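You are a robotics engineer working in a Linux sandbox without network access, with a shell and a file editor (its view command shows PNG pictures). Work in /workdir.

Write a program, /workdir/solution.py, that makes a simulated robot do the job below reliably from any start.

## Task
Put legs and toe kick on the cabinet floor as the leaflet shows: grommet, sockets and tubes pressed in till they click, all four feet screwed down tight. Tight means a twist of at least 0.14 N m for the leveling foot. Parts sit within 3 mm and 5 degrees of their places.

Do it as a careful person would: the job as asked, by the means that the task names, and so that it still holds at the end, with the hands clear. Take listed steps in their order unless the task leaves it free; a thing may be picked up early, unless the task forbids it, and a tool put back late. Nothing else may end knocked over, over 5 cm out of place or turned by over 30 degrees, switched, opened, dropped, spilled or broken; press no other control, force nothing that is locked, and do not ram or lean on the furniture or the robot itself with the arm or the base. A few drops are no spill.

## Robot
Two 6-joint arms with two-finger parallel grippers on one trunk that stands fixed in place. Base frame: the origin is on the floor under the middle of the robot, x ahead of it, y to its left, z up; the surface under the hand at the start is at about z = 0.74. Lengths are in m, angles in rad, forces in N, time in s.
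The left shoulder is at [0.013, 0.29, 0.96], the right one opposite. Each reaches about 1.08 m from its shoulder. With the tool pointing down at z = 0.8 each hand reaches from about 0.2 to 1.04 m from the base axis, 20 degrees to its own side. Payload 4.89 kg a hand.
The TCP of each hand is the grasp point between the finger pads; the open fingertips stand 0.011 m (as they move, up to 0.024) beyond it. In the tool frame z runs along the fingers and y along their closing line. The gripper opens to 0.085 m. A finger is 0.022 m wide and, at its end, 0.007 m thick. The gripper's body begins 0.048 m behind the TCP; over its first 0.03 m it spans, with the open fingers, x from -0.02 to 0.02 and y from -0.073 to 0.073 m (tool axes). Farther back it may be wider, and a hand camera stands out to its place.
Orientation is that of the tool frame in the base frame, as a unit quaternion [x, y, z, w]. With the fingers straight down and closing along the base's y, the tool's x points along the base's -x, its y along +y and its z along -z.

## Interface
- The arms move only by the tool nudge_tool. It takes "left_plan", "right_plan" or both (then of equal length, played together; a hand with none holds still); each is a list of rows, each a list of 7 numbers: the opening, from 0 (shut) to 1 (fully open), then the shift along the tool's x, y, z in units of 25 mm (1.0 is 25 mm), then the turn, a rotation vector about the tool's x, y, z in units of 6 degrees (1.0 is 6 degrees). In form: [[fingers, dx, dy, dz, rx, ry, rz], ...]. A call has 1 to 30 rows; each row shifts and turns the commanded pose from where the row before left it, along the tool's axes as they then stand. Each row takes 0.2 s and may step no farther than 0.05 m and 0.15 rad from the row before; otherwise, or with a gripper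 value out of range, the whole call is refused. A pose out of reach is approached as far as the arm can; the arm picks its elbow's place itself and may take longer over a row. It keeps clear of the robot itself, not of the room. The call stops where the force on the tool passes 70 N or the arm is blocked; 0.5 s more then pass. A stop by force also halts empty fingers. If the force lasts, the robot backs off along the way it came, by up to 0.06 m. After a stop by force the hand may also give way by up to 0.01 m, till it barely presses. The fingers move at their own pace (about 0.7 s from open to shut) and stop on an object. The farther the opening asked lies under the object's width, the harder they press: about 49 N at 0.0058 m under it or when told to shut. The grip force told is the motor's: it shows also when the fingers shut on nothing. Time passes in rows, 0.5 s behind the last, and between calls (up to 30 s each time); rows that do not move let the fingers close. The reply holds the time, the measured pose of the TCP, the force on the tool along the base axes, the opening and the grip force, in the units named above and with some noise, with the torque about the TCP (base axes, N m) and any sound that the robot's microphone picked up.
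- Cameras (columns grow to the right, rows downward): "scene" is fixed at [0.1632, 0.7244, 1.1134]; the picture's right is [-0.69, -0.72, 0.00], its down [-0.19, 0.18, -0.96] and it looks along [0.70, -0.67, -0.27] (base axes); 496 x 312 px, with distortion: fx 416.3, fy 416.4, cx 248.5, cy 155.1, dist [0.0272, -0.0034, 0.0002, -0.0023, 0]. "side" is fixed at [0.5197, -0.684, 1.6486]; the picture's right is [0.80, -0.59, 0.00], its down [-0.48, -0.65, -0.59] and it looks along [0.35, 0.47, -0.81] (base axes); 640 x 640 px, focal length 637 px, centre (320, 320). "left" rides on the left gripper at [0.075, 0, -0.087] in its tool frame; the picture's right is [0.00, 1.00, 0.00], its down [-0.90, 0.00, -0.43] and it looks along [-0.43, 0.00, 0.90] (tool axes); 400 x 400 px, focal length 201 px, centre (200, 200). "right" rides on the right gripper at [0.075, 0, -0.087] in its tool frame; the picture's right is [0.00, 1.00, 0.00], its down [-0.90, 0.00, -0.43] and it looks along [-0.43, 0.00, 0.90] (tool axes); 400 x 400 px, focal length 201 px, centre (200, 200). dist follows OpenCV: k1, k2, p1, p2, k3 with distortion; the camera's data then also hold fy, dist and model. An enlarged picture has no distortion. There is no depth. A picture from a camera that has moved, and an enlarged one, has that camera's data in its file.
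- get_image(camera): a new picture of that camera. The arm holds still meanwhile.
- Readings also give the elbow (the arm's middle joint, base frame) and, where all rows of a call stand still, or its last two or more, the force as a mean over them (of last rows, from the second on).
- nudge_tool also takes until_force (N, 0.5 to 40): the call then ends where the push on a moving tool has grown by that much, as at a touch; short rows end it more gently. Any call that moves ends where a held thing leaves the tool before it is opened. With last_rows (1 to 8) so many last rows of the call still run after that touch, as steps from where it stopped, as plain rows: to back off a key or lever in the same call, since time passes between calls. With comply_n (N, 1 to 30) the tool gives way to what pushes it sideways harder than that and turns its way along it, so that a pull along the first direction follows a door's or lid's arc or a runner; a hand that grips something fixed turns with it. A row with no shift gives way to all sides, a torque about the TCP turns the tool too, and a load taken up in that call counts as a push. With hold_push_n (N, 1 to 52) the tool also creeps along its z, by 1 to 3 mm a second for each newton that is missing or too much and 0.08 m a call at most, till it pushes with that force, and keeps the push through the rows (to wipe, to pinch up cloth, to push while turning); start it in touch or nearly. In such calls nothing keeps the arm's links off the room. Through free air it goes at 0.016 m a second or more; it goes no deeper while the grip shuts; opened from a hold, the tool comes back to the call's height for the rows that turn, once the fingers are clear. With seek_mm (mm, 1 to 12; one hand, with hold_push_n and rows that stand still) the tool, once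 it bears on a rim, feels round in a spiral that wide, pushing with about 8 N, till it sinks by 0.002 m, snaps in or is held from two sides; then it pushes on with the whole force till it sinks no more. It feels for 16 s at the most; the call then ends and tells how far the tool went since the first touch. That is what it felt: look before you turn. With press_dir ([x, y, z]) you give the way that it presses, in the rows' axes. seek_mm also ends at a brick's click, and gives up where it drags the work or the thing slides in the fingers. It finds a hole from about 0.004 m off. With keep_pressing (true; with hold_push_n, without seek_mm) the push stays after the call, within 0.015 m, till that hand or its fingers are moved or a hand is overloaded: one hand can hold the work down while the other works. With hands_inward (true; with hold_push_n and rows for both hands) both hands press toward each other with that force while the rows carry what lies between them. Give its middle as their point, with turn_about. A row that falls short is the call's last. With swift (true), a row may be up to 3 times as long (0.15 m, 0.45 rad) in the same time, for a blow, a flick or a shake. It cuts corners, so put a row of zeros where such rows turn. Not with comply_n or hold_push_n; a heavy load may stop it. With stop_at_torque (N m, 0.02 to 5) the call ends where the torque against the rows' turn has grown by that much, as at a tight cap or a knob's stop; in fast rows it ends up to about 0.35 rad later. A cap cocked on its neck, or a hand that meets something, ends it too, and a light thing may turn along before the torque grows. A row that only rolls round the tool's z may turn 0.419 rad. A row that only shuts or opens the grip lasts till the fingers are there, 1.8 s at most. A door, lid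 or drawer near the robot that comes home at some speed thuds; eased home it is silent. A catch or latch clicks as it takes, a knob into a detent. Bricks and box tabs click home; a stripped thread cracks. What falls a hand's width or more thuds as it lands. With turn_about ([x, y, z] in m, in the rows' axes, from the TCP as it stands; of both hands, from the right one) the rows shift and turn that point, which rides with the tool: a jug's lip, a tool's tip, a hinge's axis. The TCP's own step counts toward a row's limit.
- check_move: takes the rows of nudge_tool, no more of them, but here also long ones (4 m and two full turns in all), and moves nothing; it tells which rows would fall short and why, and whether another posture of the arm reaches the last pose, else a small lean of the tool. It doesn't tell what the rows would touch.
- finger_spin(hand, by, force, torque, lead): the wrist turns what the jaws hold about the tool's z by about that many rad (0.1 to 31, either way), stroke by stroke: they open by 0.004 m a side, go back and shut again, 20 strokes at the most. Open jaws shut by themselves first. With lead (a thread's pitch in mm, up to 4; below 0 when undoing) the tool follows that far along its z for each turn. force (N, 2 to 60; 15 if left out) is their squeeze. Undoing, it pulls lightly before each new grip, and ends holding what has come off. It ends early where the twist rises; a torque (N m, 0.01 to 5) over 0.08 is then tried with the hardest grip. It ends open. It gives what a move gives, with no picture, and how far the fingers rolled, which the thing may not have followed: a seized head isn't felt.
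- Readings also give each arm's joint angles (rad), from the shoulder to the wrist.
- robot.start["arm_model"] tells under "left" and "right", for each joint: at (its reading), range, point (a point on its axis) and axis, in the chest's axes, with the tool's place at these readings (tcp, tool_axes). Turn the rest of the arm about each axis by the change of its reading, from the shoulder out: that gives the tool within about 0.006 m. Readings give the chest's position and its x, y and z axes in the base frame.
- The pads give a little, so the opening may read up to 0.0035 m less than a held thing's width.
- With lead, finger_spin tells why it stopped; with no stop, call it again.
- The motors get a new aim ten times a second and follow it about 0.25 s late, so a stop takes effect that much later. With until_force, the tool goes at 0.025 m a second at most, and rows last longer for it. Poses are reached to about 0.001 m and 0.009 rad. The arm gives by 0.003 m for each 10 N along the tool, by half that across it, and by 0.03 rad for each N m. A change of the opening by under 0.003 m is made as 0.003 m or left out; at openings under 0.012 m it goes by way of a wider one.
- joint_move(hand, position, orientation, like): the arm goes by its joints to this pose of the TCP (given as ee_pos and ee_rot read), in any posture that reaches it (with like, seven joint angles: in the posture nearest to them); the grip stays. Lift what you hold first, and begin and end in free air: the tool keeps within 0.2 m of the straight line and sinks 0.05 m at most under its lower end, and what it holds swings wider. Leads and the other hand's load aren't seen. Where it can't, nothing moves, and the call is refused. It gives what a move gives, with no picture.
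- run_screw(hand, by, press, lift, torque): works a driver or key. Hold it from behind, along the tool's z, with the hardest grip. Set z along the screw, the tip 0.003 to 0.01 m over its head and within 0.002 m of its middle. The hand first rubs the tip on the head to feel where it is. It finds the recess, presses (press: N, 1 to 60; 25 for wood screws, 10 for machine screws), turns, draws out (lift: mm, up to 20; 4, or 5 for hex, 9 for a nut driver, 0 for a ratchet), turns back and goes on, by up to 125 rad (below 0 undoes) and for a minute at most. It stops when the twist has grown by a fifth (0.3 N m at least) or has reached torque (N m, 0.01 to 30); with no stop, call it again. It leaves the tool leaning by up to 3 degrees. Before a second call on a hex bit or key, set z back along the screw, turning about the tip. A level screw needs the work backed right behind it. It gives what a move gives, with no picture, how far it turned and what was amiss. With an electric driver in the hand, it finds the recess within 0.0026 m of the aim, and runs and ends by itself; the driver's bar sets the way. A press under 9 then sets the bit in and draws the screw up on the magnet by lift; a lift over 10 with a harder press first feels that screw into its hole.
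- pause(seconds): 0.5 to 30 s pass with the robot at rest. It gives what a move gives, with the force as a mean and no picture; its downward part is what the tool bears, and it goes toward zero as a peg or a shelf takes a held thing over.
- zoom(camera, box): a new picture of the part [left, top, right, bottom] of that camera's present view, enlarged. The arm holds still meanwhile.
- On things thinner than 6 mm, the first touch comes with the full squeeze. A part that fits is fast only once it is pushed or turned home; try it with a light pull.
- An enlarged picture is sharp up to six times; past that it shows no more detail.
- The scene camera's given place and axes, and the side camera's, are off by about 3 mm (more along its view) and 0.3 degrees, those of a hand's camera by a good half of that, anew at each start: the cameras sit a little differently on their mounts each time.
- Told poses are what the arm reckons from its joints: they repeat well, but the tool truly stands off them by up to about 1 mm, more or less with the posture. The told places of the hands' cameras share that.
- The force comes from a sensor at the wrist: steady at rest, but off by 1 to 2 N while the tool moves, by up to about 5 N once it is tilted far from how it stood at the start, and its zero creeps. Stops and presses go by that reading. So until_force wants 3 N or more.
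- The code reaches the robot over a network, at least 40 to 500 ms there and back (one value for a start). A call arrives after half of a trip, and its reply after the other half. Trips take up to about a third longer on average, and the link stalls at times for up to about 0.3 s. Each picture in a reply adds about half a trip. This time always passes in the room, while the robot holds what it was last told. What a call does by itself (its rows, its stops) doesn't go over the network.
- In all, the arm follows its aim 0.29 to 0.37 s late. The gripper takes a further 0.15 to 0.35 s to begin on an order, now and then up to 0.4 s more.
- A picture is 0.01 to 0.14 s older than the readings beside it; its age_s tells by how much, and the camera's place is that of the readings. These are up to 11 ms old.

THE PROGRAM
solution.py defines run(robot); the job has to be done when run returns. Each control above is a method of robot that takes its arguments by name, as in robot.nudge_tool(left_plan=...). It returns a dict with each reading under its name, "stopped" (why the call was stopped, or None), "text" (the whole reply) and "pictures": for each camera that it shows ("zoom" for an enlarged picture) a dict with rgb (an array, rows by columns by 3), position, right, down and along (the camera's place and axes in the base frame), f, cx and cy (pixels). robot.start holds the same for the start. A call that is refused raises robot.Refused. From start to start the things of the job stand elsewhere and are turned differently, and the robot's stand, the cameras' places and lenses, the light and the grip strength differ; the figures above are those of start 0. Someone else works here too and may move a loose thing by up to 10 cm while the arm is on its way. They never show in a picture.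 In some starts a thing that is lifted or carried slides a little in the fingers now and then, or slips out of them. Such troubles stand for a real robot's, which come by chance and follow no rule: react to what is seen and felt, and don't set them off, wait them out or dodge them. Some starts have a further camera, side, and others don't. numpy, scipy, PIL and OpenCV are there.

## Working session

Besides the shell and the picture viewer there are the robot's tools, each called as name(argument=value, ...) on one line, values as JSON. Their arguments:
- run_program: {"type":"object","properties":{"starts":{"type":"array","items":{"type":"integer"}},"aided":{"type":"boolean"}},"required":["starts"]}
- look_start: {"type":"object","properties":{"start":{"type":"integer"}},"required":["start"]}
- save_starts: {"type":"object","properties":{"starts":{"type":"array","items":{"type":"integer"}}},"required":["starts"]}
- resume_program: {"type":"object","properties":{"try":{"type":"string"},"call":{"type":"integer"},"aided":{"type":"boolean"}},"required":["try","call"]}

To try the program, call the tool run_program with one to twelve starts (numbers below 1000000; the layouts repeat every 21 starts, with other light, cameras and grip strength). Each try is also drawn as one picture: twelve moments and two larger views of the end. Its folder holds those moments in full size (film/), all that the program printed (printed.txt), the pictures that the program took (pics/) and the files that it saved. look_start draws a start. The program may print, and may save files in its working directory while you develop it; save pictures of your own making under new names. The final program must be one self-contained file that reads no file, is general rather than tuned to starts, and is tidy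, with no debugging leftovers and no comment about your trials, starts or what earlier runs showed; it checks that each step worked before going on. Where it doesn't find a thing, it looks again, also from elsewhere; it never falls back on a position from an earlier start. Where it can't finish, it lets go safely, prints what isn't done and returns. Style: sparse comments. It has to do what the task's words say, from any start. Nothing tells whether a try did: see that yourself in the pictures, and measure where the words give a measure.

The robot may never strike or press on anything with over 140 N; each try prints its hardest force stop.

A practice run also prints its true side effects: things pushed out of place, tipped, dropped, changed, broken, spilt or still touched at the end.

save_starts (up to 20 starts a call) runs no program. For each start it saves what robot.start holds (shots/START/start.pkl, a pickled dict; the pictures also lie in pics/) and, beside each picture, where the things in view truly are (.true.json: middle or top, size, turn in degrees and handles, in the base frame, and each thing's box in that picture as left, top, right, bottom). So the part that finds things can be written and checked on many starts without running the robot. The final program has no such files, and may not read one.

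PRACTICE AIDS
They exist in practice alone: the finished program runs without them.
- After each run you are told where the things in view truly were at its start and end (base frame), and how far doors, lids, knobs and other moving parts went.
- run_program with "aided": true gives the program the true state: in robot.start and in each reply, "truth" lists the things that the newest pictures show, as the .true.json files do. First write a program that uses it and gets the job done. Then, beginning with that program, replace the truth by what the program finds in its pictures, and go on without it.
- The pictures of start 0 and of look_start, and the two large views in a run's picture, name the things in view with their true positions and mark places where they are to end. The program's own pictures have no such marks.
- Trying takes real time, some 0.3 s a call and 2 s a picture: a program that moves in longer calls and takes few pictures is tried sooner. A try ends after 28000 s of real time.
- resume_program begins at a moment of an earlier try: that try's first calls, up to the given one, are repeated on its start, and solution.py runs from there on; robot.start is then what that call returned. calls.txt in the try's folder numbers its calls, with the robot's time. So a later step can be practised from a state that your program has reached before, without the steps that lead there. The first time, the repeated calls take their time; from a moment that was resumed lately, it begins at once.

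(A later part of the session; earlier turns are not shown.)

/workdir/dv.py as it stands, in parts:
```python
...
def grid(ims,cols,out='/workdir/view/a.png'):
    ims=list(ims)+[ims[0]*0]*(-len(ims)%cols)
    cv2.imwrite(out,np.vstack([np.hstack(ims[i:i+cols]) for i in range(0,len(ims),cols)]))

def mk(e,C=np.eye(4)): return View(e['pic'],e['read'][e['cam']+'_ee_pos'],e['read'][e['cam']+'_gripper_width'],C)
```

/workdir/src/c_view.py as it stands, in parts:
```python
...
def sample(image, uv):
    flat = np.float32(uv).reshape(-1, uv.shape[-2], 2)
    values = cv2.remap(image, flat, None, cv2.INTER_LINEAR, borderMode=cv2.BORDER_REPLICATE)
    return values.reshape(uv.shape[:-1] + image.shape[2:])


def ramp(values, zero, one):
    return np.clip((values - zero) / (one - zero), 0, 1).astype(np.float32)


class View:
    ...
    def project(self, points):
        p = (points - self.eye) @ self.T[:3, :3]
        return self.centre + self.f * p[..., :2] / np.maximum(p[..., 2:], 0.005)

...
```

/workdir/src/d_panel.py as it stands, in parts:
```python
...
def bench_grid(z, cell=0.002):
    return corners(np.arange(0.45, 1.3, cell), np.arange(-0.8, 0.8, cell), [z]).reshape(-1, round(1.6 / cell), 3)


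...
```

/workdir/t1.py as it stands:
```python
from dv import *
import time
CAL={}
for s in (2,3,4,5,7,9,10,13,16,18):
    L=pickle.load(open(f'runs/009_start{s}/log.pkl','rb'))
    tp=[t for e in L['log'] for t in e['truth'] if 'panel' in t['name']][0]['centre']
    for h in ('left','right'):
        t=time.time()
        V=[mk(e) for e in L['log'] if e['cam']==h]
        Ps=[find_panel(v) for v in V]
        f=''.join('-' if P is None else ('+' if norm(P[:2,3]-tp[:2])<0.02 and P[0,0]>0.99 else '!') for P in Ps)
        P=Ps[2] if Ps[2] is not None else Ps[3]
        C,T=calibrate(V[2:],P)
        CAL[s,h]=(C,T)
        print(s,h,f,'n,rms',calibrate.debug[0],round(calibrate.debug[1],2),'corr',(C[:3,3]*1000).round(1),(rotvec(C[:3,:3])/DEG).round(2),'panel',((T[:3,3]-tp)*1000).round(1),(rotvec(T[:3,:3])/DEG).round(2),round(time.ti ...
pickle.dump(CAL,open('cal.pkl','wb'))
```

```bash
cd /workdir; python3 - <<'E'
from dv import *
L=pickle.load(open(f'runs/009_start5/log.pkl','rb'))
print(L['log'][3]['read'].keys(), L['log'][3]['pic'].keys())
E
head -c 600 runs/009_start5/calls.txt; cat runs/009_start5/pics/*zoom.json | head -c 900
```

```text
dict_keys(['stopped', '1.00 times; it has an f, cx and cy of its own', 'truth']) dict_keys(['position', 'right', 'down', 'along', 'f', 'cx', 'cy', 'age_s', 'rgb'])
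1 2.1 s nudge_tool
2 2.3 s zoom
3 4.0 s nudge_tool
4 4.2 s zoom
5 6.3 s nudge_tool
6 6.5 s zoom
7 9.2 s nudge_tool
8 9.3 s zoom
9 11.3 s nudge_tool
10 11.4 s zoom
11 14.7 s nudge_tool
12 14.9 s zoom
13 18.0 s nudge_tool
14 18.2 s zoom
15 21.1 s nudge_tool
16 21.3 s zoom
17 25.2 s nudge_tool
18 25.4 s zoom
19 28.6 s nudge_tool
20 28.8 s zoom
21 32.4 s nudge_tool
22 33.4 s nudge_tool
23 34.4 s nudge_tool
24 35.4 s nudge_tool
25 36.4 s nudge_tool
26 37.4 s nudge_tool
27 38.5 s nudge_tool
28 39.5 s nudge_tool
29 40.5 s nudge_tool
30 41.6 s nudge_tool
31 43.6 s nudge_tool
32 43.8 s zoom
33 46.5 s n{"position": [0.6051, 0.4211, 1.1165], "right": [-0.0023, 1.0, -0.0009], "down": [0.9027, 0.0024, 0.4304], "along": [0.4304, 0.0002, -0.9027], "f": 200.8, "cx": 200.0, "cy": 200.0, "age_s": 0.038}{"position": [0.6049, -0.419, 1.1182], "right": [0.0005, 1.0, 0.0005], "down": [0.9038, -0.0007, 0.428], "along": [0.428, 0.0002, -0.9038], "f": 200.8, "cx": 200.0, "cy": 200.0, "age_s": 0.028}{"position": [0.8054, 0.42, 1.0645], "right": [-0.0026, 1.0, 0.0034], "down": [0.763, -0.0002, 0.6465], "along": [0.6464, 0.0043, -0.763], "f": 200.8, "cx": 200.0, "cy": 200.0, "age_s": 0.045}{"position": [0.6245, 0.1009, 1.0862], "right": [0.0027, 1.0, 0.0047], "down": [0.9026, -0.0045, 0.4303], "along": [0.4303, 0.0032, -0.9026], "f": 200.8, "cx": 200.0, "cy": 200.0, "age_s": 0.019}{"position": [0.7503, -0.0103, 1.0328], "right": [0.0027, 1.0, 0.004], "down": [0.9029, -0.0042, 0.4299], "along": [0.4299, 
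```

```bash
cd /workdir; python3 - <<'E'
import pickle,numpy as np
for s in (2,3,4,5,7,9,10,13,16,18):
    L=pickle.load(open(f'runs/009_start{s}/log.pkl','rb'))
    for h,err in zip(('left','right'),L['err']):
        for e,er in zip([e for e in L['log'] if e['cam']==h],err):
            e['read'][h+'_ee_pos']=e['aim'][:3,3]+er[2][:3]/1000; e['read'][h+'_gripper_width']=0.085
    pickle.dump(L,open(f'runs/009_start{s}/log.pkl','wb'))
E
python3 t1.py
```

```text
2 left --+++-+++ n,rms 28 0.14 corr [ 0.7 -0.7  2.5] [-0.19 -0.03  0.01] panel [10.  -0.3  8.5] [-0.02  0.06  0.04] 1.8
2 right --+++++++ n,rms 30 0.13 corr [-0.1 -1.4 -1.5] [-0.05  0.15  0.17] panel [10.1 -0.2  9. ] [-0.05  0.02  0.06] 1.8
3 left ---++-+++ n,rms 27 0.13 corr [0.9 0.4 0.4] [-0.11  0.09 -0.11] panel [10.2 -0.5  9. ] [ 0.01 -0.03 -0.07] 1.7
3 right --+++++++ n,rms 29 0.12 corr [ 0.9 -1.  -0.2] [ 0.16  0.09 -0.04] panel [ 9.9 -0.4  9. ] [ 0.    0.01 -0.03] 1.8
4 left --+++++++ n,rms 28 0.08 corr [-0.4  0.5 -3.8] [-0.2   0.03 -0.12] panel [10.3 -0.3  9.2] [0.01 0.01 0.  ] 1.7
4 right --+++++++ n,rms 30 0.1 corr [-0.8  0.5  0.5] [-0.02  0.06  0.06] panel [9.8 0.1 8.8] [0.01 0.02 0.05] 1.6
5 left ---++-+++ n,rms 27 0.11 corr [-0.9 -1.3  1.1] [-0.01  0.06  0.24] panel [10.5  0.3  9.3] [-0.05  0.01  0.04] 1.5
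5 right --++++-++ n,rms 28 0.15 corr [-0.7 -0.1  1.8] [-0.24 -0.09  0.19] panel [10.1 -0.7  9.2] [ 0.03  0.05 -0.12] 1.6
7 left --+++++++ n,rms 33 0.1 corr [-2.8 -0.2 -3.9] [-0.07  0.05 -0.25] panel [ 9.7 -0.2  9.3] [-0.02  0.01  0.16] 1.6
7 right --++++-++ n,rms 32 0.11 corr [ 0.5 -1.3  0.1] [ 0.09 -0.2  -0.05] panel [10.  -0.4  8.8] [ 0.02  0.04 -0.11] 1.7
9 left --+++-+++ n,rms 33 0.17 corr [-1.  -2.   0.9] [-0.05 -0.03  0.01] panel [ 9.1 -0.3  9.2] [-0.03  0.02  0.03] 1.6
9 right ---++++++ n,rms 29 0.12 corr [ 0.9 -1.5 -0.5] [ 0.04 -0.03  0.14] panel [ 9.1 -1.2  8.5] [ 0.03  0.03 -0.08] 1.6
10 left --+++++++ n,rms 30 0.12 corr [1.1 0.3 1.4] [ 0.12  0.02 -0.21] panel [10.1  0.5  8.6] [0.03 0.04 0.12] 1.6
10 right ---++++++ n,rms 31 0.15 corr [-1.   1.7  2.6] [-0.05 -0.01  0.05] panel [10.  -0.2  8.4] [ 0.04  0.01 -0.21] 1.6
13 left ---++++++ n,rms 30 0.09 corr [ 0.1  0.1 -1.1] [ 0.01 -0.04 -0.18] panel [ 9.5 -0.1  8.8] [-0.01  0.02  0.1 ] 1.7
13 right --+++++++ n,rms 33 0.1 corr [ 0.6 -1.   0.5] [-0.09 -0.04  0.02] panel [10.  -0.7  9.4] [ 0.02  0.03 -0.04] 1.7
16 left ---++-+++ n,rms 33 0.08 corr [-1.5 -1.2  1.6] [ 0.02  0.1  -0.11] panel [ 9.8 -0.2  8.6] [-0.04  0.01  0.  ] 1.8
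16 right --++++-++ n,rms 32 0.1 corr [-1.4  0.3 -0.8] [-0.11  0.09  0.03] panel [ 9.6 -1.1  8.5] [-0.02  0.   -0.08] 1.8
18 left --+++++++ n,rms 33 0.09 corr [ 0.6 -1.2 -1.9] [-0.06  0.12  0.01] panel [ 9.2 -0.3  9.5] [ 0.01 -0.01 -0.11] 1.8
18 right ---++++++ n,rms 31 0.12 corr [ 1.5 -0.8 -0.4] [-0.13 -0.02  0.1 ] panel [ 9.4 -0.6  8.8] [-0.    0.02 -0.04] 1.7
```

```bash
cd /workdir; python3 - <<'E'
from dv import *
CAL=pickle.load(open('cal.pkl','rb'))
ims=[]
for s,i in ((2,1),(3,10),(4,1),(7,1),(9,10),(10,1),(13,0),(16,2),(18,3),(5,3)):
    L=pickle.load(open(f'runs/009_start{s}/log.pkl','rb'))
    e=L['log'][i]; v=mk(e,CAL[s,e['cam']][0])
    g=bench_grid(0.755); uv=v.project(g); fr=sample(v.free,uv)>0.99
    tab=fr&(g[...,0]>0.64)&(g[...,0]<1.1)&(np.abs(g[...,1])<0.6)
    t0=np.median(sample(v.tint,uv)[tab]); l0=np.median(sample(v.light,uv)[tab]); print(s,round(t0,2),round(l0,2))
    N=ramp(v.tint-t0,0.08,0.2); D=ramp(v.light-l0,-0.45,-0.9); B=ramp(v.light-l0,0.05,0.3)
    ims+= [e['pic']['rgb'][:,:,::-1], (np.dstack([N,D,B])*255).astype(np.uint8)]
grid(ims,4)
E
```

```text
2 -0.27 4.99
3 -0.4 5.1
4 -0.33 5.06
7 -0.41 4.89
9 -0.48 4.78
10 -0.33 4.84
13 -0.3 4.85
16 -0.29 4.92
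18 -0.41 5.0
5 -0.42 4.88
```

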